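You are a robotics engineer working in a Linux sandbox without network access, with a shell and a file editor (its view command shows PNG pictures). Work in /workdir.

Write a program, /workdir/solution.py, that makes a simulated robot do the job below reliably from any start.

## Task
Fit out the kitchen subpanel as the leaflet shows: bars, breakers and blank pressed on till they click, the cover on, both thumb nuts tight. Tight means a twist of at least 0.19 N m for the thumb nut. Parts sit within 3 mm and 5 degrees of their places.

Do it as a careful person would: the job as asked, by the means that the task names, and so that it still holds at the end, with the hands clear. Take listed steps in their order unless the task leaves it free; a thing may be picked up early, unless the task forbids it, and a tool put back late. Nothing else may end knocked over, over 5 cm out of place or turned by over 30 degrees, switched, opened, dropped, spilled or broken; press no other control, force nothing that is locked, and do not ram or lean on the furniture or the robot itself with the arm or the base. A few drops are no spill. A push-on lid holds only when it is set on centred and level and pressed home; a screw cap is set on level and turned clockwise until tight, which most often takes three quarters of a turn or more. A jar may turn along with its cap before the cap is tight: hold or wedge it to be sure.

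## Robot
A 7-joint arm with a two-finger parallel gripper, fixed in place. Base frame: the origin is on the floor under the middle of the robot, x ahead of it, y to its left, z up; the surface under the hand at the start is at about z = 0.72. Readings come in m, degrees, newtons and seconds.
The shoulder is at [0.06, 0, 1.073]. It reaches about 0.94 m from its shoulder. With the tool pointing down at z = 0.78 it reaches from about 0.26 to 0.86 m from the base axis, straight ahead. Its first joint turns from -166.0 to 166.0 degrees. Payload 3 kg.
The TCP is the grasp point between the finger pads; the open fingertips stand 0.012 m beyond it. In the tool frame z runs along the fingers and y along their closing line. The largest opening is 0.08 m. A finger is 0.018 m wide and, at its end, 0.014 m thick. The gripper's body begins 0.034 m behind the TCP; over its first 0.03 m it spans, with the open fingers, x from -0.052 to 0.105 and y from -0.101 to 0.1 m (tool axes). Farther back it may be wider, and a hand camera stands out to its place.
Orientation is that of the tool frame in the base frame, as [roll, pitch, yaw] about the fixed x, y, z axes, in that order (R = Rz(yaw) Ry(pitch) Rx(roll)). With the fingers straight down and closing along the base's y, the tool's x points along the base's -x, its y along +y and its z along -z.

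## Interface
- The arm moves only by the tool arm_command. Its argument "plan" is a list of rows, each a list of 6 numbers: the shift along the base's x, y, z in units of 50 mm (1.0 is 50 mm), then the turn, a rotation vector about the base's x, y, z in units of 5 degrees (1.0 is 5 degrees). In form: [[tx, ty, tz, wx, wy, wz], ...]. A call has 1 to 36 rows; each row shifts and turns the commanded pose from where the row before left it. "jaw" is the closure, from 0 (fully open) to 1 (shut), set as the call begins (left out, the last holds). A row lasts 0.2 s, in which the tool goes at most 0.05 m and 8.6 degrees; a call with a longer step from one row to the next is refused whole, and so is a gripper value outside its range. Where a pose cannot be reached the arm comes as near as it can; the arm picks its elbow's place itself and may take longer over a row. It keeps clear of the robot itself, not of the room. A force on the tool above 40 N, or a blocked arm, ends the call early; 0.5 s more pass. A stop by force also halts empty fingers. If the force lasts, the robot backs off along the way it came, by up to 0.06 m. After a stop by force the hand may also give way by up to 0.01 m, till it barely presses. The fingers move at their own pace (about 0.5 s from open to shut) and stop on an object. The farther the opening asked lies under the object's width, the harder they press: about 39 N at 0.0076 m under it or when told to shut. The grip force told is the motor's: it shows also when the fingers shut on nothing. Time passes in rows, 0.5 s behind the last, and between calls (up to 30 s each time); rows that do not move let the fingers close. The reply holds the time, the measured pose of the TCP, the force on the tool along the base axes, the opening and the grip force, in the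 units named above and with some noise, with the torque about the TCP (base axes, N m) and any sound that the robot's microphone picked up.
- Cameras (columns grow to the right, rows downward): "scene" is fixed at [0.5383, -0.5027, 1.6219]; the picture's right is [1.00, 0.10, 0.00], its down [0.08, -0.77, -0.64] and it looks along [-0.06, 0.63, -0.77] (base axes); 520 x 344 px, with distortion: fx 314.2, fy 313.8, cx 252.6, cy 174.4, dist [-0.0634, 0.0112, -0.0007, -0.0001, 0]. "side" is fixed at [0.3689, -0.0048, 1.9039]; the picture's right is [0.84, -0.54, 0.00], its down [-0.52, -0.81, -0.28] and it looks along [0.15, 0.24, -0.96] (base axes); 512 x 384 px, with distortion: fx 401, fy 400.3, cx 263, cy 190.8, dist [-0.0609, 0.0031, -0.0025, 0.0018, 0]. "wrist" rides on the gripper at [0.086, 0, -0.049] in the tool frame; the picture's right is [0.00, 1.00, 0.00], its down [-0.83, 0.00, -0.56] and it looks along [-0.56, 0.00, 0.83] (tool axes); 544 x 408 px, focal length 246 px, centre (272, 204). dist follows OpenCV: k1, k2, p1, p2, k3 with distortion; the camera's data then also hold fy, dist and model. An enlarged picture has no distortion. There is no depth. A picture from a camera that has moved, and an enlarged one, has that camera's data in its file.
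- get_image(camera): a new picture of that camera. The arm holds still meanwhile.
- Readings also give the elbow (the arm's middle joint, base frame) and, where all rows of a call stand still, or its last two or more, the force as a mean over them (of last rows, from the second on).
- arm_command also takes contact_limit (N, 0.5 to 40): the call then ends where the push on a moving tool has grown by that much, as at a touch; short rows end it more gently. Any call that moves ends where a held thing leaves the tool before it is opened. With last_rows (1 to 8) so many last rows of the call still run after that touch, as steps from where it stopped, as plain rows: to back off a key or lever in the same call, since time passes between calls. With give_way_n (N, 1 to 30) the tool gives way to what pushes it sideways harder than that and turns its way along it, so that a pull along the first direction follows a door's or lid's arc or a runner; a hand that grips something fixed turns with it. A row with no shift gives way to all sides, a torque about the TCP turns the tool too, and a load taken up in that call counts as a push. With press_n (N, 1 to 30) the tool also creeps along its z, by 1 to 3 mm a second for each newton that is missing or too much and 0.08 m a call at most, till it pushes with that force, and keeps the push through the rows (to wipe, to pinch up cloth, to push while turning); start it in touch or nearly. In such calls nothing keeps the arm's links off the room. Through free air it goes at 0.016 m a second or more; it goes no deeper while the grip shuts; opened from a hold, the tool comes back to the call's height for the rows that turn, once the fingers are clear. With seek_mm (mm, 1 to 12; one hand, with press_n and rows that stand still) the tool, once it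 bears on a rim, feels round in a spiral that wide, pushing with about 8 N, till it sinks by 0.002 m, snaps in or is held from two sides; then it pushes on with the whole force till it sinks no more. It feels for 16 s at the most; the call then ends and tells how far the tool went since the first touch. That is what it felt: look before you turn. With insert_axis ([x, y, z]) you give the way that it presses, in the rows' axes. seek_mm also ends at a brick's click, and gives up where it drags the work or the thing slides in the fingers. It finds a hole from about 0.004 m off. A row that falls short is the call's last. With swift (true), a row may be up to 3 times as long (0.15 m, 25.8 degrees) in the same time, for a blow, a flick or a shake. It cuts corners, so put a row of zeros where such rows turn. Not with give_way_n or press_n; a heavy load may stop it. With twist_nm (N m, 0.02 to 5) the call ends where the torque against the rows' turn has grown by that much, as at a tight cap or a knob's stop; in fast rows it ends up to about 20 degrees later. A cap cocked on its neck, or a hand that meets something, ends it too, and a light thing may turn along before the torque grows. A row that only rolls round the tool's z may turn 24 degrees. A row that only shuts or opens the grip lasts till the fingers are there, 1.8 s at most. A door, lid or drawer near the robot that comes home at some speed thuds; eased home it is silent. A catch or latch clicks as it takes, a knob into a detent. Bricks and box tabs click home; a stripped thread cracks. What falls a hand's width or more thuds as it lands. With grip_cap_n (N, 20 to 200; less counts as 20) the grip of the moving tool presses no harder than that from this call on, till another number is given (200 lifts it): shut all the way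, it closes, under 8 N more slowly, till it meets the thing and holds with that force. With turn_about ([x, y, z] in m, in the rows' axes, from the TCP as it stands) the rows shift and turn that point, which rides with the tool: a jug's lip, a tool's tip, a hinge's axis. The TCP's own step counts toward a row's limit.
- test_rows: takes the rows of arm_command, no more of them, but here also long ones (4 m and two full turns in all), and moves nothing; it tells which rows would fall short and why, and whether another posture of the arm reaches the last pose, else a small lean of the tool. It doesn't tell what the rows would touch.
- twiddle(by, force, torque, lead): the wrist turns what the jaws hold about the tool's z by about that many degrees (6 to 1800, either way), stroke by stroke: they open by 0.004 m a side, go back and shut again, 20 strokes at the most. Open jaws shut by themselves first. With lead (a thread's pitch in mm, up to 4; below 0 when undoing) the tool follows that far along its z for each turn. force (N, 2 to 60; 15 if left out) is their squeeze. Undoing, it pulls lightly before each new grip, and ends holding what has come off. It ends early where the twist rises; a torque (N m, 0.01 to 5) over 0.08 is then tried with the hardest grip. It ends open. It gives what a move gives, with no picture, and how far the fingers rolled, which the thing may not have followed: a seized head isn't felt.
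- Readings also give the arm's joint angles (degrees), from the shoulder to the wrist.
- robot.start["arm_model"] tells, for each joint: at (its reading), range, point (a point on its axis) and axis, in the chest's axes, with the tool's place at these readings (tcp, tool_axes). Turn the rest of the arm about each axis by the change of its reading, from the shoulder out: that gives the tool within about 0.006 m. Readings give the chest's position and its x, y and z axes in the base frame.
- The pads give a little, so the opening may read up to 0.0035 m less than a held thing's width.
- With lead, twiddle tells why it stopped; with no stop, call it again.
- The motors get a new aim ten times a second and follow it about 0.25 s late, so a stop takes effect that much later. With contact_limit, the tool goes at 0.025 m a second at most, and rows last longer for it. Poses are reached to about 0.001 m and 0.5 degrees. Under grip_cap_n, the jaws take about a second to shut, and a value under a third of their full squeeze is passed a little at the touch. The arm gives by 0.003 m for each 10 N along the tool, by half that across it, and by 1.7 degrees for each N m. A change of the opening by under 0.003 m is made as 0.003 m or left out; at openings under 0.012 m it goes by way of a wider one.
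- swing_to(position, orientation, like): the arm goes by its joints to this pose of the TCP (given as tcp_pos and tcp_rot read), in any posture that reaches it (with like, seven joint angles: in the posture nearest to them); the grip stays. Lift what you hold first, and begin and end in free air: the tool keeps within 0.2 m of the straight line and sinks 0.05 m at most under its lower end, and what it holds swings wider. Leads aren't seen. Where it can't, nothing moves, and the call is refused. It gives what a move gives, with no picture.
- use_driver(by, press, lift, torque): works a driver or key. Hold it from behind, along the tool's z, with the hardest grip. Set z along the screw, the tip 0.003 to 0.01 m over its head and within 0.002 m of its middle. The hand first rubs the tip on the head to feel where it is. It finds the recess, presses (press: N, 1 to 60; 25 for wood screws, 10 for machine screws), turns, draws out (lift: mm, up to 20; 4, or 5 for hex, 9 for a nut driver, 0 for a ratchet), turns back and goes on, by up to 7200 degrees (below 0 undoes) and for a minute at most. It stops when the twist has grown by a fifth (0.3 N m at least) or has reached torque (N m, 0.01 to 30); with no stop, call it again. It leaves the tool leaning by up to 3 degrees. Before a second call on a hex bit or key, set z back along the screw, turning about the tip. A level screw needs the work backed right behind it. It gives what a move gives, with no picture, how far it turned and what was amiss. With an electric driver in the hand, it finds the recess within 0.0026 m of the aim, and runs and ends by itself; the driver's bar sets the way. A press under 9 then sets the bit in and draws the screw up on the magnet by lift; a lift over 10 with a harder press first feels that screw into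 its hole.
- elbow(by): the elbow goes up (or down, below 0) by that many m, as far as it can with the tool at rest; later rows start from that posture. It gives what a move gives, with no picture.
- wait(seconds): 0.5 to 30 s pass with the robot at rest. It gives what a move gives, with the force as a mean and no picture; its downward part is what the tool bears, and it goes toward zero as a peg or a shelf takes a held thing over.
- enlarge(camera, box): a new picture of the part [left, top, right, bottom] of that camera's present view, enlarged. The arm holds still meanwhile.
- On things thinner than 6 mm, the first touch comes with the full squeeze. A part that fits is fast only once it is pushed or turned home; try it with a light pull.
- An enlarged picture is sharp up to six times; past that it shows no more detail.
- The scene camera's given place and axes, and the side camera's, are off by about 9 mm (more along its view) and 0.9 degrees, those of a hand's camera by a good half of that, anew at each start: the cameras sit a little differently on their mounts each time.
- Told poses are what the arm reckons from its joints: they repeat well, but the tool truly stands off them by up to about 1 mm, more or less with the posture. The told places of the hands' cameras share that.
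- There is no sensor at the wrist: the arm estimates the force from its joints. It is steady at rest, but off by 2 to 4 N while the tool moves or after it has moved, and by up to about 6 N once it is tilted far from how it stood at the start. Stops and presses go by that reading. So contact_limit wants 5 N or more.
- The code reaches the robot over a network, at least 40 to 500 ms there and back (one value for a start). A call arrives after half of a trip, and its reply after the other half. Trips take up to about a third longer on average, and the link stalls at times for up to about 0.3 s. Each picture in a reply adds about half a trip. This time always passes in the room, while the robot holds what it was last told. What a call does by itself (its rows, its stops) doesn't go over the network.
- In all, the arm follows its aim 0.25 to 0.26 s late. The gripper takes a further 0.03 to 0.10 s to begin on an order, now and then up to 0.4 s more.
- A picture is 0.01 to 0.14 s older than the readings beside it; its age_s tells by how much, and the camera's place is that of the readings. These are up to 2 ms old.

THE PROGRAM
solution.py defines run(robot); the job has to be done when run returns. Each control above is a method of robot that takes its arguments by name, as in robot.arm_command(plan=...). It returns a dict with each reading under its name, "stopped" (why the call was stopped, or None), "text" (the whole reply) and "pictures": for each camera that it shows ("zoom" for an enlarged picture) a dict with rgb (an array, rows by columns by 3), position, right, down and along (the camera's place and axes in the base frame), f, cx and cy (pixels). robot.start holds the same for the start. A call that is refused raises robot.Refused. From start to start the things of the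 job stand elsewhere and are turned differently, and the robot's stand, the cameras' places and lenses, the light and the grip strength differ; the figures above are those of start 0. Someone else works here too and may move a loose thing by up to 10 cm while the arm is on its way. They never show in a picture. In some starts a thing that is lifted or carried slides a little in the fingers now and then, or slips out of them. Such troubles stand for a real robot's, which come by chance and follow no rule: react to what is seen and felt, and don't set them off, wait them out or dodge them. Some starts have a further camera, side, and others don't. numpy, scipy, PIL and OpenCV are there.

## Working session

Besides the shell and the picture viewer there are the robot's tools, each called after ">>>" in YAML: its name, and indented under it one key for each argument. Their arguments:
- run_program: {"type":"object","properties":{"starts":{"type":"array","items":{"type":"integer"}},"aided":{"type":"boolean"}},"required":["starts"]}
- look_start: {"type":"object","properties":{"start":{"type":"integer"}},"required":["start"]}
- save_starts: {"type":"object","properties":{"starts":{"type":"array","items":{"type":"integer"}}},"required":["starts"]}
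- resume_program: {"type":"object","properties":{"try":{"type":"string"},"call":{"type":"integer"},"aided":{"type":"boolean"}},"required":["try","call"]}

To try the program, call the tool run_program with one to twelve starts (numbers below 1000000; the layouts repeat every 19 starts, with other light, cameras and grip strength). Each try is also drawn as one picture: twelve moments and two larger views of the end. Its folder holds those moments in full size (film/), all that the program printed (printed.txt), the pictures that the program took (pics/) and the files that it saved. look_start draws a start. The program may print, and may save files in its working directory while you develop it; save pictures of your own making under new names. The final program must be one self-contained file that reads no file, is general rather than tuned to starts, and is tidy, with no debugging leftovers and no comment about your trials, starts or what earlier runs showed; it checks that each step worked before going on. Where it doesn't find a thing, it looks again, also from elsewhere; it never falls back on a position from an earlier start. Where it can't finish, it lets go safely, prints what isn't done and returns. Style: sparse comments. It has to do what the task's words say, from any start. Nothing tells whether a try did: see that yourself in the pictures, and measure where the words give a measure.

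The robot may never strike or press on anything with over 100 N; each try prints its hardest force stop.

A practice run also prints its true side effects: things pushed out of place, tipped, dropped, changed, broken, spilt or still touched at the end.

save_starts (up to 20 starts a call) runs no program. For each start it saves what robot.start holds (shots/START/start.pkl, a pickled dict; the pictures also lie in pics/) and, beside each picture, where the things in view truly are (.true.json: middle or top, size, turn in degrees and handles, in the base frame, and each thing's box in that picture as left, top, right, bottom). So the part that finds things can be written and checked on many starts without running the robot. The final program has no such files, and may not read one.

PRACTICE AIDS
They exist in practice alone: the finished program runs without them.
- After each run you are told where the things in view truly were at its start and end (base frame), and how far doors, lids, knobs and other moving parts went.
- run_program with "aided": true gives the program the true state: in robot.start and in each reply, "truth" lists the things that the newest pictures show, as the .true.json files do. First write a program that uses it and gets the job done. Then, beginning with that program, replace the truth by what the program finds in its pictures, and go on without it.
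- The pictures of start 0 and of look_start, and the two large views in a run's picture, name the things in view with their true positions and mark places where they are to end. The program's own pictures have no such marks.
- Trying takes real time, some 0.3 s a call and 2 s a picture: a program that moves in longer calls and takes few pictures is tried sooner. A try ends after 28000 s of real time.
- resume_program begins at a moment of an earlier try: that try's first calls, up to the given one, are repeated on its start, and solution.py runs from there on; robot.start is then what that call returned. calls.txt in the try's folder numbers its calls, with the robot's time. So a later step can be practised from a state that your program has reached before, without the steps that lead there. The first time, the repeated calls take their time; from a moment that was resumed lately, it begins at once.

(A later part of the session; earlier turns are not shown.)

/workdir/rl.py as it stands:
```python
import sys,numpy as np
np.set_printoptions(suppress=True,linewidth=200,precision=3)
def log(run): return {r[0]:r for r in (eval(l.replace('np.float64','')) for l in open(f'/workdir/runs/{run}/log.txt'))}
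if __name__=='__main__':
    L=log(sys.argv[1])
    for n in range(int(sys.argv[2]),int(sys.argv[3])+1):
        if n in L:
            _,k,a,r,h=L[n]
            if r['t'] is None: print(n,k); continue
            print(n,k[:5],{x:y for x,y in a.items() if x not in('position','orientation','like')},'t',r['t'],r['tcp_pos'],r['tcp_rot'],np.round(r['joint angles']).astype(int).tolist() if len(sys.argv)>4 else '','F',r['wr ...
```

View /workdir/v/a.png

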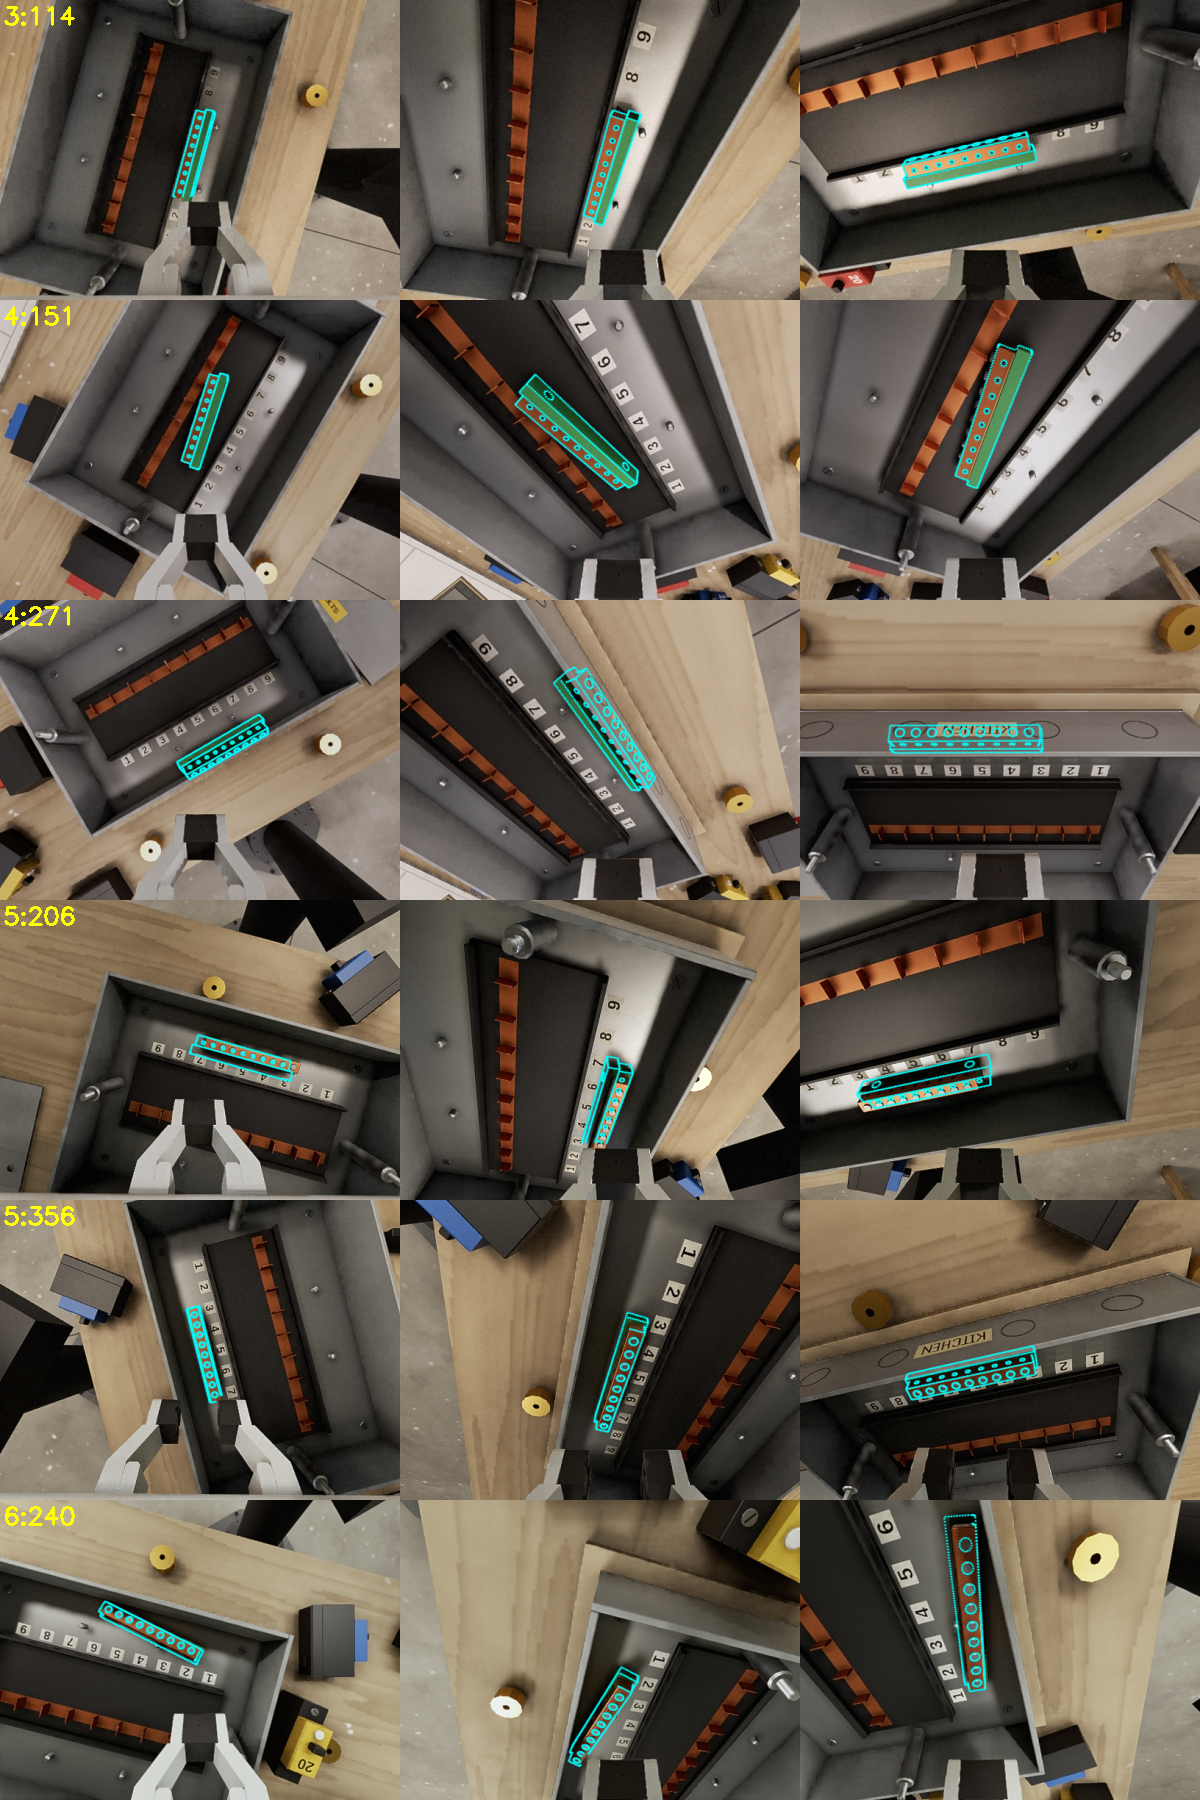

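```bash
cd /workdir; cat t_slip.py | head -30; grep -h -A1 "slipped out" runs/028_*/trace.txt runs/032_*/trace.txt | grep forget | cut -c1-60; for d in runs/028_* runs/032_*; do echo -n "$(basename $d):$(grep -c 'slipped out' $d/printed.txt) "; done
```

```text
from rl import *
import glob,re
for d in sorted(glob.glob(f'runs/{sys.argv[1]}_start*')):
    run=d.split('/')[-1]
    try: L=log(run); T=open(d+'/trace.txt').read().split('\n')
    except Exception: continue
    for n,(_,k,a,r,h) in L.items():
        if 'left the tool' in (r['stopped'] or ''):
            g=max(m for m in L if m<n and L[m][2].get('jaw')==1.0)
            after=[l.strip() for l in T if re.search(r'inspect|forget',l) and int(l.split(' n')[-1])>=n][:2]
            print(run[9:],n,f"dt {r['t']-L[g][3]['t']:.1f} calls {n-g} lift {(r['tcp_pos'][2]-L[g][3]['tcp_pos'][2])*1e3:.0f} moved {np.linalg.norm(np.subtract(r['tcp_pos'],L[g][3]['tcp_pos'])[:2])*1e3:.0f}",k[:5],h,'|',' > '.join(re.sub(r' +',' ',x) for x in after))
  forget blu [-402.   -6.] rest0 n528
  forget thu [ 277. -130.] rest0 n740
  forget gro [-601. -131.] rest0 n102
  forget red [-349.  120.] rest0 n279
  forget blu [374. -79.] rest0 n388
  forget blu [-301.  -30.] rest2 n355
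  forget yel [-504.  -87.] rest2 n454
  forget thu [-375.  -80.] rest0 n812
  forget bla [-448.    9.] rest0 n1085
  forget neu [-3. 72.] rest0 n129
  forget blu [-500.  196.] rest0 n294
  forget gro [-400.  -59.] rest0 n118
028_start0:2 028_start10:0 028_start11:0 028_start12:0 028_start2:0 028_start3:0 028_start4:0 028_start5:3 028_start6:0 028_start7:0 028_start8:2 028_start9:0 032_start1:0 032_start13:0 032_start14:0 032_start15:0 032_start16:2 032_start17:0 032_start18:0 032_start19:0 032_start22:1 032_start26:1 032_start29:1 
```

```bash
cd /workdir; cat src/c_fit.py; sed -n 1,125p src/d_seek.py
```

```text
# ---------------------------------------------------------------- pictures

class View:
    """A picture of the wrist camera. The mount's correction is shared by all views."""

    def __init__(self, picture, tool, gap, mount):
        self.rgb = np.asarray(picture['rgb'], np.uint8)
        self.smooth = cv2.GaussianBlur(np.sqrt(self.rgb + np.float32(8)) * 2048, (0, 0), 0.8).astype(np.uint16)
        self.f, self.middle = picture['f'], np.array([picture['cx'], picture['cy']]) - 0.5
        axes = np.c_[picture['right'], picture['down'], picture['along']]
        self.told = frame(Rotation.from_matrix(axes).as_matrix(), picture['position'])
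        self.tool, self.gap, self.mount = tool, gap, mount
        self.size = np.array(self.rgb.shape[1::-1])
        self.maps = None

    @property
    def pose(self):
        return self.told @ self.mount

    def pixels(self, local):
        return self.f * local[..., :2] / local[..., 2:].clip(1e-3) + self.middle

    def project(self, points):
        return self.pixels(apply(inv(self.pose), points))

    def inside(self, uv, margin=0):
        return ((uv > margin) & (uv < self.size - 1 - margin)).all(-1)

    def on_plane(self, uv, z):
        pose = self.pose
        rays = np.c_[(np.atleast_2d(uv) - self.middle) / self.f, np.ones(np.size(uv) // 2)] @ pose[:3, :3].T
        return pose[:3, 3] + rays * ((z - pose[2, 3]) / rays[:, 2:].clip(None, -1e-3))

    def blocked(self, points, others):
        """Which of the points lie behind the fingers or behind one of others, given as (shape, pose)."""
        eye = self.pose[:3, 3]
        hidden = np.zeros(len(points), bool)
        if len(points):
            rays = unit(points - eye)
            for shape, T in list(others) + fingers(self.tool, self.gap):
                to = apply(T, shape.centre) - eye
                near = np.linalg.norm(np.cross(rays, to), axis=1) < shape.radius + 2 * MM
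                if near.any():
                    back = inv(T)
                    hidden[near] |= shape.hides(apply(back, points[near]), apply(back, eye), 0.8 * MM)
        return hidden


def sample(image, uv):
    flat = uv.reshape(-1, uv.shape[-2], 2).astype(np.float32)
    out = cv2.remap(image, flat, None, cv2.INTER_LINEAR, borderMode=cv2.BORDER_REPLICATE)
    return out.reshape(uv.shape[:-1] + image.shape[2:]).astype(np.float32)


class Edges:
    """The edges of a shape that one view shows, and where they are found in it."""

    def __init__(self, view, shape, T, others):
        self.view, self.shape = view, shape
        index = shape.outline(apply(inv(T), view.pose[:3, 3]))
        world = apply(T, shape.points[index])
        keep = view.inside(view.project(world), 4)
        keep[keep] = ~view.blocked(world[keep], others)
        self.index = index[keep]

    def search(self, T, reach):
        """Looks across each edge, as far as reach (m), for the strongest step."""
        view = self.view
        M = inv(view.pose) @ T
        local = apply(M, self.shape.points[self.index])
        uv = view.pixels(local)
        along = view.pixels(local + self.shape.tangents[self.index] @ M[:3, :3].T * 1e-4) - uv
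        self.scale = view.f / local[:, 2]
        lengthwise = np.linalg.norm(along, axis=1) / (1e-4 * self.scale)
        along = unit(along + 1e-12)
        self.normal = along[:, ::-1] * [1, -1]
        pixels = max(reach * np.median(self.scale), 1.5)
        steps = np.arange(-np.ceil(pixels) - 2, np.ceil(pixels) + 3)
        grid = uv[:, None] + steps[:, None] * self.normal[:, None]
        profile = sum(sample(view.smooth, grid + k * along[:, None]) for k in (-1.5, 0, 1.5)) / (3 * 128)
        slope = np.linalg.norm(profile[:, 2:] - profile[:, :-2], axis=2) / 2
        mid = slope[:, 1:-1]
        peaks = (mid >= slope[:, :-2]) & (mid > slope[:, 2:])
        merit = peaks * np.sqrt(mid) * np.exp(-0.5 * (steps[2:-2] / (0.7 * pixels)) ** 2)
        k, rows = merit.argmax(1) + 1, np.arange(len(uv))
        a, b, c = slope[rows, k - 1], slope[rows, k], slope[rows, k + 1]
        offset = steps[k + 1] + (0.5 * (a - c) / np.minimum(a - 2 * b + c, -1e-6)).clip(-0.5, 0.5)
        self.found = uv + offset[:, None] * self.normal
        self.weight = (merit.max(1) > 0) * (lengthwise > 0.25) * ((b - 1.5) / 8).clip(0, 1)
        self.sigma = max(0.3 * pixels, 0.5)

    def equations(self, T):
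        """Misfits (pixels) and their rates by a twist of the shape and by one of the camera."""
        M = inv(self.view.pose) @ T
        points = self.shape.points[self.index]
        local = apply(M, points)
        misfit = ((self.found - self.view.pixels(local)) * self.normal).sum(1)
        pull = np.c_[self.normal, -(self.normal * local[:, :2]).sum(1) / local[:, 2]] * (self.view.f / local[:, 2:])
        own = pull @ M[:3, :3]
        weight = self.weight / (1 + (misfit / self.sigma) ** 2) ** 2 / self.sigma ** 2
        return misfit, weight, np.c_[own, np.cross(points, own)], -np.c_[pull, np.cross(local, pull)]

    def agreement(self, T):
        """Per point, how well an edge of the picture lies on the model's."""
        misfit = self.equations(T)[0]
        return (self.weight > 0.1) * (abs(misfit) < np.maximum(0.9, 0.45 * MM * self.scale))


def slack(xy, z, tilt, yaw):
    """How far (mm, degrees) a pose may be off along and about the base's axes."""
    return np.r_[np.array([xy, xy, z]) * MM, np.radians([tilt, tilt, yaw])]


def fit(views, shape, T, loose, reaches=(4, 2, 1, 0.6), others=(), axes=np.eye(3)):
    """Moves the shape onto the edges in the views. Gives the pose and the share of edge points that agree."""
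    start, edges = T, []
    basis = np.kron(np.eye(2), axes.T @ T[:3, :3])
    prior = basis.T @ np.diag(loose ** -2.0) @ basis * 20
    for reach in reaches:
        edges = [e for e in (Edges(v, shape, T, others) for v in views) if len(e.index) > 8]
        for _ in range(2):
            for e in edges:
                e.search(T, reach * MM)
            for _ in range(2):
                H, g = prior.copy(), -prior @ untwist(inv(start) @ T)
                for e in edges:
                    misfit, weight, J, _ = e.equations(T)
                    H += J.T @ (J * weight[:, None])
                    g += J.T @ (weight * misfit)
                T = T @ twist(np.linalg.solve(H, g))
    return T, np.concatenate([e.agreement(T) for e in edges]).mean() if edges else 0.0


def fit_part(views, kind, T, *args):
    """Like fit. A nut counts as round: it keeps the turn that it is given."""
    if kind is not NUT:
        return fit(views, kind.shape, T, *args)
    found, agreement = max((fit(views, kind.shape, T @ spin(EZ, yaw), *args) for yaw in (0, 10, 20)), key=lambda f: f[1])
    return found @ spin(EZ, heading((inv(found) @ T)[:, 0])), agreement


def calibrate(views, shape, T):
    """Fits the camera's mount and a fixed shape's pose together; each view may be off a little besides."""
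    mount, start, told = views[0].mount, T, [v.told for v in views]
    sizes = [slack(30, 1, 0.01, 10), slack(8, 8, 0.5, 0.5)] + [slack(0.1, 0.1, 0.015, 0.015)] * len(views)
    prior = np.diag(np.concatenate(sizes) ** -2.0)
    for reach in (18, 14, 10, 7, 5, 3, 2, 1.2, 0.8, 0.6):
        edges = [Edges(v, shape, T, ()) for v in views]
        for _ in range(4):
            off = [inv(start) @ T, mount] + [inv(U) @ v.told for U, v in zip(told, views)]
            H, g = prior.copy(), -prior @ np.concatenate([untwist(U) for U in off])
            for i, e in enumerate(edges):
                if len(e.index) > 8:
                    e.search(T, reach * MM)
                    misfit, weight, J, C = e.equations(T)
                    A = np.zeros((len(misfit), len(g)))
                    A[:, :12], A[:, 12 + 6 * i:18 + 6 * i] = np.c_[J, C], C
                    H += A.T @ (A * weight[:, None])
                    g += A.T @ (weight * misfit)
            steps = [twist(v) for v in np.linalg.solve(H, g).reshape(-1, 6)]
            T, mount[:] = T @ steps[0], mount @ steps[1]
            for view, step in zip(views, steps[2:]):
                view.told = view.told @ step
    return T, np.concatenate([e.agreement(T) for e in edges if len(e.index) > 8]).mean()


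# ---------------------------------------------------------------- finding things by their tones

def ramp(v, zero, one):
    return ((v - zero) / (one - zero)).clip(0, 1)


def bench_colour(pixels, percentile):
    """The colour of the bench top among the pixels, to undo the camera's cast and brightness."""
    r, g, b = pixels.T.astype(np.float32)
    warmth = (r - b) / (r + 1)
    woody = (r > g) & (g > b) & (r > 70) & (warmth < 0.6)
    return np.median(pixels[woody & (warmth > np.percentile(warmth[woody], percentile))], 0)


def tone_maps(rgb, wood):
    """Per pixel, how much (0 to 255) it looks like each tone."""
    rgb = cv2.GaussianBlur(rgb.astype(np.float32), (0, 0), 0.6)
    gain = np.float32([1.0, 0.83, 0.62] / wood)
    glare = ramp(rgb.max(2, keepdims=True), 235, 255)
    hue, sat, val = cv2.split(cv2.cvtColor(rgb * (gain * (1 - glare) + gain.mean() * glare), cv2.COLOR_RGB2HSV))

    def band(centre, full, none):
        return ramp(abs(wrap(hue - centre)), none, full)

    lit = ramp(val, 0.15, 0.28)
    maps = {
        WOOD: band(33, 9, 18) * ramp(sat, 0.16, 0.26) * ramp(sat, 0.62, 0.52) * ramp(val, 0.3, 0.5),
        DARK: np.maximum(ramp(val, 0.62, 0.42) * ramp(sat, 0.42, 0.26), ramp(val, 0.26, 0.16)),
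        RED: band(0, 9, 17) * ramp(sat, 0.35, 0.55) * lit,
        BLUE: band(220, 20, 35) * ramp(sat, 0.25, 0.42) * lit,
        GREEN: band(128, 30, 50) * ramp(sat, 0.2, 0.35) * lit,
        YELLOW: band(50, 8, 15) * ramp(sat, 0.42, 0.58) * ramp(val, 0.3, 0.5),
        COPPER: band(20, 7, 14) * ramp(sat, 0.44, 0.58) * lit,
        BRASS: np.maximum(band(42, 11, 19) * ramp(sat, 0.52, 0.66) * lit,
                          band(54, 10, 16) * ramp(sat, 0.06, 0.15) * ramp(val, 1.1, 1.25)),
        WHITE: ramp(sat, 0.24, 0.14) * ramp(val, 0.75, 1.0),
        GREY: ramp(sat, 0.24, 0.14) * ramp(val, 0.3, 0.45)}
    maps[DULL] = np.maximum(maps[DARK], maps[GREY])
    return np.dstack([(maps[tone] * 255).astype(np.uint8) for tone in range(len(maps))])


def look_up(view, points, tones):
    uv = view.project(points)
    column, row = np.moveaxis(uv.round().astype(int).clip(0, view.size - 1), -1, 0)
    return view.maps[row, column, tones] / 255, view.inside(uv)


def likeness(views, kind, T, others, offsets=np.zeros((1, 3)), ground=None):
    """How well the tones in the views fit a part at T, for each offset. Bare bench should show round it."""
    shape = kind.shape
    points, tones = shape.spots, shape.tones
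    if ground is not None:
        corners = apply(T, shape.corners)
        ring = np.linspace(0, 2 * np.pi, 24, endpoint=False)
        out = np.c_[np.cos(ring), np.sin(ring), np.zeros(24)]
        outer = corners[(corners @ out.T).argmax(0)]
        halo = np.vstack([outer, (outer + np.roll(outer, 1, 0)) / 2]) + np.vstack([out, out]) * (4 * MM + 0.06 * shape.radius)
        halo[:, 2] = ground
        points, tones = np.vstack([points, apply(inv(T), halo)]), np.r_[tones, np.full(48, WOOD)]
    world = apply(T, points)
    groups, mirrors = np.unique(tones), np.zeros(len(tones), bool)
    if kind is NEUTRAL_BAR:
        mirrors[:len(shape.spots)] = (shape.tones == DULL) & (shape.normals @ T[2, :3] < 0.5)
    total, count = np.zeros((len(offsets), len(groups))), np.zeros((len(offsets), len(groups)))
    for view in views:
        eye = apply(inv(T), view.pose[:3, 3])
        facing = np.ones(len(points))
        facing[:len(shape.spots)] = (unit(eye - shape.spots) * shape.normals).sum(1)
        index = np.flatnonzero((facing > 0.15) & ~mirrors)
        index = index[~shape.hides(points[index], eye, -0.05 * MM)]
        index = index[~view.blocked(world[index], others)]
        value, inside = look_up(view, world[index] + offsets[:, None], tones[index])
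        member = (tones[index, None] == groups) * facing[index, None]
        total += (value * inside) @ member
        count += inside @ member
    weight = np.where(groups == WOOD, 0.6, 1.0)
    shown = count / (count + 1.5) if kind in BARS else np.ones_like(count)
    return (total / (count + 1.5)) @ weight / ((0.3 + 0.7 * shown) @ weight)


def anchors(view, kind, others, ground):
    """Places at which the view shows much of the kind's tone, with their strength."""
    scale = view.f / max(view.pose[2, 3] - ground, 0.05)
    sigma = kind.blur * scale
    shrink = max(1.0, sigma / 2)
    tone = cv2.resize(view.maps[..., kind.tone] / np.float32(255), None, fx=1 / shrink, fy=1 / shrink, interpolation=cv2.INTER_AREA)
    near, far = (cv2.GaussianBlur(tone, (0, 0), k * sigma / shrink, borderType=cv2.BORDER_REPLICATE) for k in (1, 4))
    tone = near - far if kind.tone in (GREY, DARK) else near
    floor = 0.03 if kind is PANEL else 0.2
    rows, columns = np.nonzero((tone >= cv2.dilate(tone, np.ones((7, 7)))) & (tone > floor))
    height = np.median(kind.shape.spots[kind.shape.tones == kind.tone, 2])
    places = view.on_plane((np.c_[columns, rows] + 0.5) * shrink - 0.5, ground + (height if len(kind.rests) == 1 else 0.02))
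    free = ~view.blocked(places, others)
    return list(zip(tone[rows, columns][free], [view] * free.sum(), places[free]))


def settle(views, kind, T, others, ground, reaches):
    """Fits a part at its height and tilt; gives how well it fits (0 to 1) and its pose. Ground is the bench's, if it lies on it."""
    T, agreement = fit_part(views, kind, T, slack(10, 1, 0.3, 10), reaches, others)
    score = 0.65 * likeness(views, kind, T, others, ground=ground)[0] + 0.35 * agreement
    return score, T if ground is None else raised(T, max(0.0, ground - 0.5 * MM - kind.lowest(T)))


def showing(views, place, others, count):
    """The views that show a place largest."""
    place = np.array([place])
    good = [v for v in views if v.inside(v.project(place), 10)[0] and not v.blocked(place + [0, 0, 0.01], others)[0]]
    return sorted(good, key=lambda v: np.linalg.norm(place - v.pose[:3, 3]) ** 2 / v.f)[:count]


def hub(kind):
    """The middle of a patch of the tone by which a kind is sought."""
    coloured = kind.shape.spots[kind.shape.tones == kind.tone]
    return (coloured[coloured[:, 1] > 0] if kind is COVER else coloured).mean(0)


def poses_near(views, kind, place, others, ground):
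    """The best poses of a part whose tone shows at place."""
    shape = kind.shape
    stride = shape.radius / 14 if shape.radius > 0.1 else 4 * MM
    steps = np.arange(-4, 5) * stride
    offsets = np.array([(x, y, 0) for x in steps for y in steps])
    period = 360 if kind is COVER else kind.period
```

```bash
cd /workdir; python3 t_slip.py 028 | cut -c1-150; python3 t_slip.py 032 | cut -c1-150
```

```text
0 389 dt 2.7 calls 2 lift 106 moved 0 arm_c ['heard: thud'] | forget red [-525. -54.] rest2 n389 > inspect True red [-507. -48.] rest2 n394
0 528 dt 1.5 calls 1 lift 54 moved 1 arm_c [] | forget blu [-402. -6.] rest0 n528 > inspect True blu [-378. -1.] rest2 n534
0 740 dt 1.5 calls 1 lift 54 moved 0 arm_c [] | forget thu [ 277. -130.] rest0 n740 > inspect True thu [ 276. -129.] rest0 n746
0 754 dt 2.5 calls 2 lift 80 moved 1 arm_c [] | forget thu [ 277. -130.] rest0 n754 > inspect True thu [ 253. -172.] rest0 n760
10 477 dt 5.9 calls 3 lift 177 moved 189 swing ['heard: thud'] | forget thu [266. -83.] rest0 n477 > inspect True cov [347. 41.] rest0 n483
4 514 dt 5.6 calls 3 lift 109 moved 181 swing ['heard: thud'] | forget blu [-259. 41.] rest2 n514 > inspect True blu [-227. 96.] rest2 n519
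5 102 dt 1.4 calls 1 lift 55 moved 0 arm_c [] | forget gro [-601. -131.] rest0 n102 > inspect True gro [-533. -135.] rest1 n110
5 279 dt 1.3 calls 1 lift 53 moved 0 arm_c [] | forget red [-349. 120.] rest0 n279 > inspect True red [-349. 121.] rest0 n285
5 336 dt 5.8 calls 3 lift 94 moved 36 swing [] | forget blu [-361. 135.] rest0 n336 > inspect True blu [-102. -188.] rest2 n342
5 388 dt 1.2 calls 1 lift 54 moved 0 arm_c [] | forget blu [374. -79.] rest0 n388 > inspect True blu [379. -78.] rest0 n394
7 79 dt 3.8 calls 2 lift 41 moved 189 swing [] | forget gro [-599. 94.] rest0 n79 > inspect True gro [-597. 94.] rest0 n90
8 98 dt 4.8 calls 3 lift 114 moved 143 swing [] | forget gro [-238. 35.] rest0 n98 > inspect True gro [-280. 21.] rest1 n103
8 114 dt 5.8 calls 4 lift 40 moved 107 arm_c [] | forget gro [-375. -55.] rest1 n114 > inspect True gro [-399. -54.] rest1 n123
8 355 dt 1.5 calls 1 lift 55 moved 1 arm_c [] | forget blu [-301. -30.] rest2 n355 > inspect True blu [-342. -214.] rest2 n361
8 454 dt 1.7 calls 1 lift 55 moved 0 arm_c [] | forget yel [-504. -87.] rest2 n454 > inspect True yel [-487. -99.] rest2 n460
8 598 dt 5.6 calls 3 lift 98 moved 67 swing [] | forget blu [-344. -81.] rest0 n598 > inspect True blu [-329. -3.] rest2 n604
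13 191 dt 3.0 calls 2 lift 155 moved 0 arm_c ['heard: thud'] | forget red [-378. -127.] rest2 n191 > inspect True red [-158. 158.] rest1 n195
13 192 dt 3.8 calls 3 lift 156 moved 1 swing [] | inspect True red [-158. 158.] rest1 n195 > inspect True red [-158. 158.] rest1 n198
16 343 dt 4.7 calls 3 lift 89 moved 66 swing [] | forget yel [-300. -51.] rest2 n343 > inspect True yel [-219. -53.] rest1 n352
16 410 dt 5.7 calls 3 lift 134 moved 148 swing [] | forget yel [-153. 89.] rest0 n410 > forget yel [-219. -51.] rest1 n412
16 576 dt 13.6 calls 8 lift 97 moved 91 swing ['heard: thud'] | forget red [-253. 123.] rest0 n576 > inspect True red [-237. 94.] rest1 n584
16 729 dt 4.2 calls 3 lift 136 moved 85 swing [] | forget cov [234. 52.] rest0 n729 > inspect True thu [ 163. -162.] rest0 n742
16 812 dt 1.4 calls 1 lift 52 moved 1 arm_c [] | forget thu [-375. -80.] rest0 n812 > inspect True thu [-376. -81.] rest0 n821
16 1085 dt 1.7 calls 1 lift 55 moved 1 arm_c [] | forget bla [-448. 9.] rest0 n1085 > inspect True bla [-448. 15.] rest0 n1094
17 137 dt 6.8 calls 4 lift 93 moved 334 arm_c [] | forget neu [ 0. 72.] rest0 n137
22 128 dt 14.8 calls 9 lift 28 moved 416 arm_c [] | forget neu [-3. 72.] rest0 n129
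26 207 dt 5.2 calls 3 lift 89 moved 302 swing ['heard: thud'] | forget red [-488. -21.] rest2 n207 > inspect True red [-470. -29.] rest2 n216
26 294 dt 1.5 calls 1 lift 53 moved 0 arm_c [] | forget blu [-500. 196.] rest0 n294 > inspect True blu [-500. 195.] rest0 n303
29 86 dt 2.6 calls 2 lift 61 moved 0 arm_c [] | forget gro [-400. -54.] rest0 n86 > inspect True gro [-397. -73.] rest1 n95
29 118 dt 1.9 calls 1 lift 55 moved 0 arm_c [] | forget gro [-400. -59.] rest0 n118 > inspect True gro [-418. 5.] rest1 n127
29 389 dt 5.1 calls 3 lift 102 moved 41 swing ['heard: thud'] | forget yel [-495. 0.] rest2 n389 > inspect True yel [-446. -0.] rest2 n398
```

```bash
cd /workdir; cat replay.py; python3 - <<'E'
import cv2,numpy as np
im=cv2.imread('runs/033_start7/ex_292.png'); n=im.shape[1]//400; print(n)
t=[im[:,i*400:(i+1)*400] for i in range(n)]+[np.zeros((300,400,3),np.uint8)]*(8-n)
cv2.imwrite('v/a.png',np.vstack([np.hstack(t[:4]),np.hstack(t[4:8])]))
E
```

```text
exec(open('/workdir/devvis.py').read())
import rl
def picture(f):
    d=json.load(open(f[:-3]+'json')); d['rgb']=cv2.imread(f)[:,:,::-1].copy(); return d
def pics(run): return sorted((f for f in glob.glob(f'/workdir/runs/{run}/pics/*.png') if 'scene' not in f and 'side' not in f and '/000_' not in f),key=lambda f:int(f.split('/')[-1].split('_')[0]))
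class Replay:
    class Refused(Exception): pass
    def __init__(s,run,start):
        s.start=pickle.load(open(f'/workdir/shots/{start}/start.pkl','rb')); s.L=rl.log(run); s.P=pics(run); s.n=0; s.k=0
    def __getattr__(s,name):
        def f(**a):
            s.n+=1; _,k,_,r,h=s.L[s.n]; assert k==name,(s.n,k,name)
            if k in('get_image','enlarge'): s.k+=1; return {'pictures':{'wrist' if k=='get_image' else 'zoom':picture(s.P[s.k-1])}}
            return dict(r,text='\n'.join(h))
        return f
def views_by_call(run,mount,wood):
    L=rl.log(run); P=iter(pics(run)); out={}; last=None
    for n in sorted(L):
        _,k,_,r,h=L[n]
        if k in('get_image','enlarge'): out[n]=(next(P),last)
        else: last=r
    def get(n):
        f,r=out[n]; v=View(picture(f),frame(Rotation.from_euler('xyz',r['tcp_rot'],degrees=True).as_matrix(),r['tcp_pos']),r['finger_gap'],mount); v.maps=tone_maps(v.rgb,wood); return v
    return get,sorted(out)
8
```

View /workdir/v/a.png

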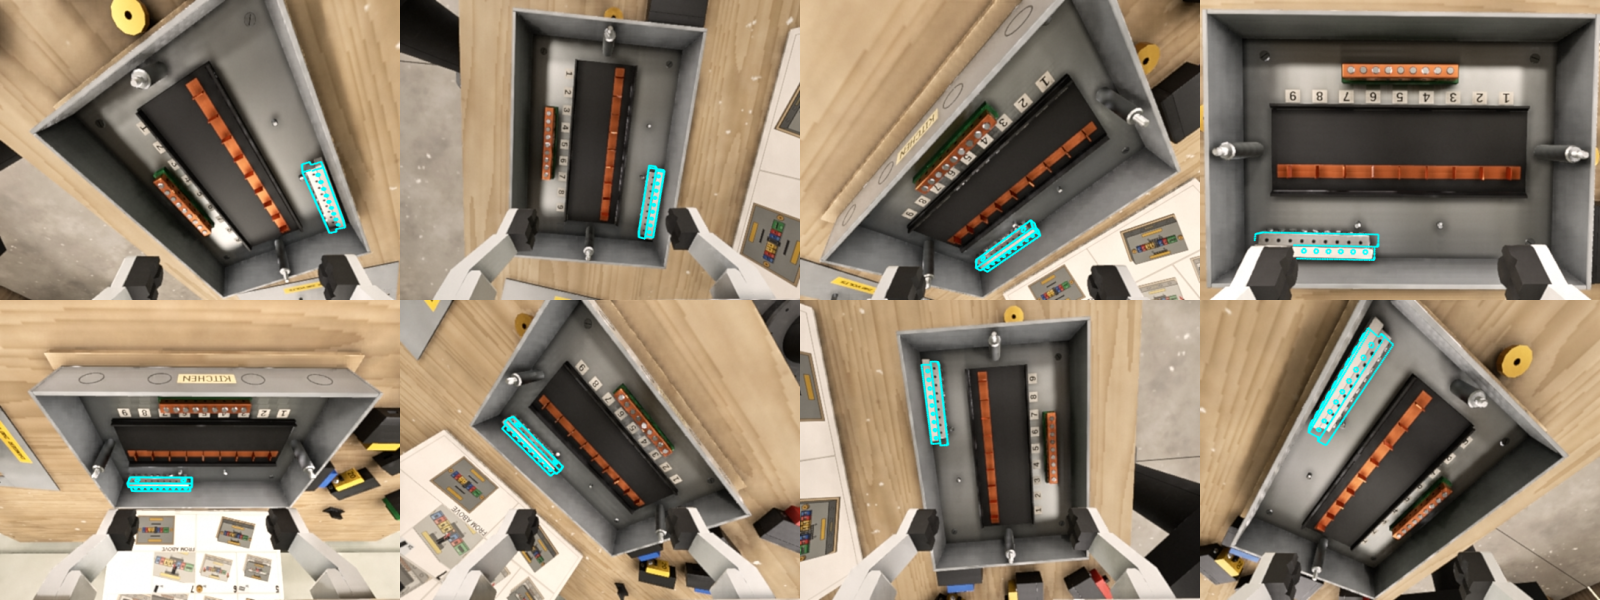

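```bash
cd /workdir; python3 rl.py 033_start3 119 123 | cut -c1-220; sed -n 60,228p src/a_geom.py
```

```text
119 arm_c {'plan': 1} t 220.9 [0.3688, -0.2982, 0.8058] [-176.4, -0.4, 45.3]  F [0.6, 0.6, 0.3] Mz 0.06 gap 0.0338  
120 arm_c {'plan': 2, 'contact_limit': 9} t 223.5 [0.3663, -0.2958, 0.7562] [-176.4, 0.0, 44.9]  F [-0.3, 0.6, 1.3] Mz 0.06 gap 0.0338  
121 arm_c {'plan': 3, 'jaw': 1.0} t 229.5 [0.3674, -0.2968, 0.7563] [-176.5, -0.1, 45.0]  F [2.9, -1.7, -0.8] Mz 0.15 gap 0.0255  
122 arm_c {'plan': 3, 'jaw': 0.57875} t 231.2 [0.3675, -0.2968, 0.7563] [-176.4, -0.1, 45.0]  F [0.2, 1.3, 0.8] Mz 0.08 gap 0.0334  
123 arm_c {'plan': 6} t 233.0 [0.3683, -0.298, 0.8104] [-176.4, -0.1, 45.0]  F [1.0, -0.8, -0.3] Mz -0.07 gap 0.0334  
    """Distance (m) and angle (degrees) between two poses."""
    d = untwist(inv(A) @ B)
    return np.linalg.norm(d[:3]), np.degrees(np.linalg.norm(d[3:]))


def heading(v):
    return np.degrees(np.arctan2(v[1], v[0]))


def wrap(degrees, period=360):
    return (degrees + period / 2) % period - period / 2


def raised(T, dz):
    return shift(z=dz) @ T


def backed(tool, distance):
    """The hand drawn back as steeply as it can go without its pads scraping."""
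    return shift(*distance * unit(EZ - tool[2, 1] * tool[:3, 1])) @ tool


DOWN = spin(EY, 180)


# ---------------------------------------------------------------- shapes

class Solid:
    """A convex body; its corners are given in mm."""

    def __init__(self, corners, tone=None, outlined=True):
        self.corners = np.array(corners, float) * MM
        self.tone, self.outlined = tone, outlined
        planes = ConvexHull(self.corners).equations
        self.planes = planes[np.sort(np.unique(planes.round(5) + 0.0, axis=0, return_index=True)[1])]
        self.touch = abs(self.corners @ self.planes[:, :3].T + self.planes[:, 3]) < 1e-6
        self.lo, self.hi = self.corners.min(0), self.corners.max(0)

    def edges(self):
        for i, j in itertools.combinations(range(len(self.corners)), 2):
            faces = np.flatnonzero(self.touch[i] & self.touch[j])
            if len(faces) == 2:
                yield self.corners[i], self.corners[j], *self.planes[faces, :3]

    def surface(self, spacing):
        """Points spread over the faces, with their normals."""
        for plane, on in zip(self.planes, self.touch.T):
            face, n = self.corners[on], plane[:3]
            u = unit(np.cross(n, np.eye(3)[np.argmin(abs(n))]))
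            axes = np.array([u, np.cross(n, u)])
            flat = face @ axes.T
            grids = []
            for lo, hi in zip(flat.min(0), flat.max(0)):
                count = max(1, round((hi - lo) / spacing))
                grids.append(lo + (np.arange(count) + 0.5) * (hi - lo) / count)
            if np.ptp(flat, axis=0).min() > 2.5 * MM:
                points = np.array(list(itertools.product(*grids))) @ axes - plane[3] * n
                for p in points[self.depth(points) < 1e-6]:
                    yield p, n

    def depth(self, points):
        """Roughly the distance from the body; negative inside."""
        return (points @ self.planes[:, :3].T + self.planes[:, 3]).max(-1)

    def hides(self, points, eye, grow):
        height = points @ self.planes[:, :3].T + self.planes[:, 3] - grow
        rate = (eye - points) @ self.planes[:, :3].T
        t = -height / np.where(abs(rate) < 1e-12, 1e-12, rate)
        entry = np.where(rate < 0, t, 0).max(-1).clip(0)
        leave = np.where(rate >= 0, t, 1).min(-1).clip(None, 1)
        return entry < leave

    def range_along(self, eye, rays, grow):
        """How far rays from eye go before they meet the body."""
        rate = rays @ self.planes[:, :3].T
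        t = (grow - self.planes[:, :3] @ eye - self.planes[:, 3]) / np.where(abs(rate) < 1e-12, 1e-12, rate)
        entry, leave = np.where(rate < 0, t, 0).max(-1), np.where(rate >= 0, t, np.inf).min(-1)
        return np.where(entry < leave, entry, np.inf)

    def may_show(self, tone):
        """Anything can be printed on white."""
        return self.tone in (tone, WHITE) or (self.tone in (DULL, None) and tone in (DARK, GREY))


def span(v):
    return (-v, v) if np.isscalar(v) else v


def box(x, y, z, tone=None, outlined=True):
    return Solid(list(itertools.product(span(x), span(y), span(z))), tone, outlined)


def taper(levels, tone=None, outlined=True):
    """A body through rectangles (x, y, z) stacked along z."""
    return Solid([(a, b, z) for x, y, z in levels for a in span(x) for b in span(y)], tone, outlined)


def circle(x, y, z, radius, sides=12):
    a = np.arange(sides) * 2 * np.pi / sides
    return np.c_[x + radius * np.cos(a), y + radius * np.sin(a), np.full(sides, z)]


def prism(x, y, z, radius, tone=None, outlined=True, sides=12):
    return Solid(np.vstack([circle(x, y, h, radius, sides) for h in z]), tone, outlined)


def rectangle(x, y, z):
    (x0, x1), (y0, y1) = span(x), span(y)
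    return np.array([[x0, y0, z], [x1, y0, z], [x1, y1, z], [x0, y1, z]])


class Shape:
    """Solids and flat outlines (mm, anticlockwise seen from outside), sampled for fitting to pictures."""

    def __init__(self, solids, marks=(), step=2.0, patch=8.0):
        self.solids = solids
        lines = [e for s in solids if s.outlined for e in s.edges()]
        for mark in marks:
            mark = np.array(mark, float) * MM
            n = unit(np.cross(mark[1] - mark[0], mark[2] - mark[1]))
            lines += [(a, b, n, -n) for a, b in zip(mark, np.roll(mark, -1, 0))]
        rows = [np.zeros((0, 12))]
        for a, b, n1, n2 in lines:
            count = max(1, round(np.linalg.norm(b - a) / (step * MM)))
            t = (np.arange(count)[:, None] + 0.5) / count
            rows.append(np.c_[a + t * (b - a), np.tile(np.r_[unit(b - a), n1, n2], (count, 1))])
        self.points, self.tangents, self.left, self.right = np.hsplit(np.vstack(rows), 4)
        self.is_mark = (self.left * self.right).sum(1) < -0.999
        spots = [(p, n, s.tone) for s in solids if s.tone is not None for p, n in s.surface(patch * MM)]
        self.spots, self.normals, self.tones = (np.array([s[i] for s in spots]) for i in range(3))
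        self.corners = np.vstack([s.corners for s in solids])
        self.lo, self.hi = self.corners.min(0), self.corners.max(0)
        self.centre = (self.lo + self.hi) / 2
        self.radius = np.linalg.norm(self.hi - self.lo) / 2

    def cloud(self):
        """Points all over the shape, for keeping clear of it."""
        points = [p for s in self.solids for p, _ in s.surface(12 * MM)]
        for a, b, *_ in (e for s in self.solids for e in s.edges()):
            points += list(np.linspace(a, b, int(np.linalg.norm(b - a) / (6 * MM)) + 2))
        return np.unique(np.round(points, 4), axis=0)

    @functools.cache
    def toned(self, tone):
        return Shape([s for s in self.solids if s.may_show(tone)], step=50, patch=50)

    def distance(self, points, most):
        """Roughly how near the points come, up to most."""
        points = points[((points > self.lo - most) & (points < self.hi + most)).all(1)]
        return min(most, self.depth(points).min()) if len(points) else most

    def hides(self, points, eye, grow=-0.2 * MM):
        hidden = np.zeros(len(points), bool)
        for solid in self.solids:
            hidden |= solid.hides(points, eye, grow)
        return hidden

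    def depth(self, points):
        return np.min([s.depth(points) for s in self.solids], 0)

    def outline(self, eye):
        """Which edge points can be seen from eye."""
        ray = unit(eye - self.points)
        a, b = (ray * self.left).sum(1), (ray * self.right).sum(1)
        sharp = (self.left * self.right).sum(1) < 0.3
        shown = np.where(self.is_mark, a > 0.15, (a * b < 0) | (sharp & (np.minimum(a, b) > 0.15)))
        index = np.flatnonzero(shown)
        return index[~self.hides(self.points[index], eye)]
```

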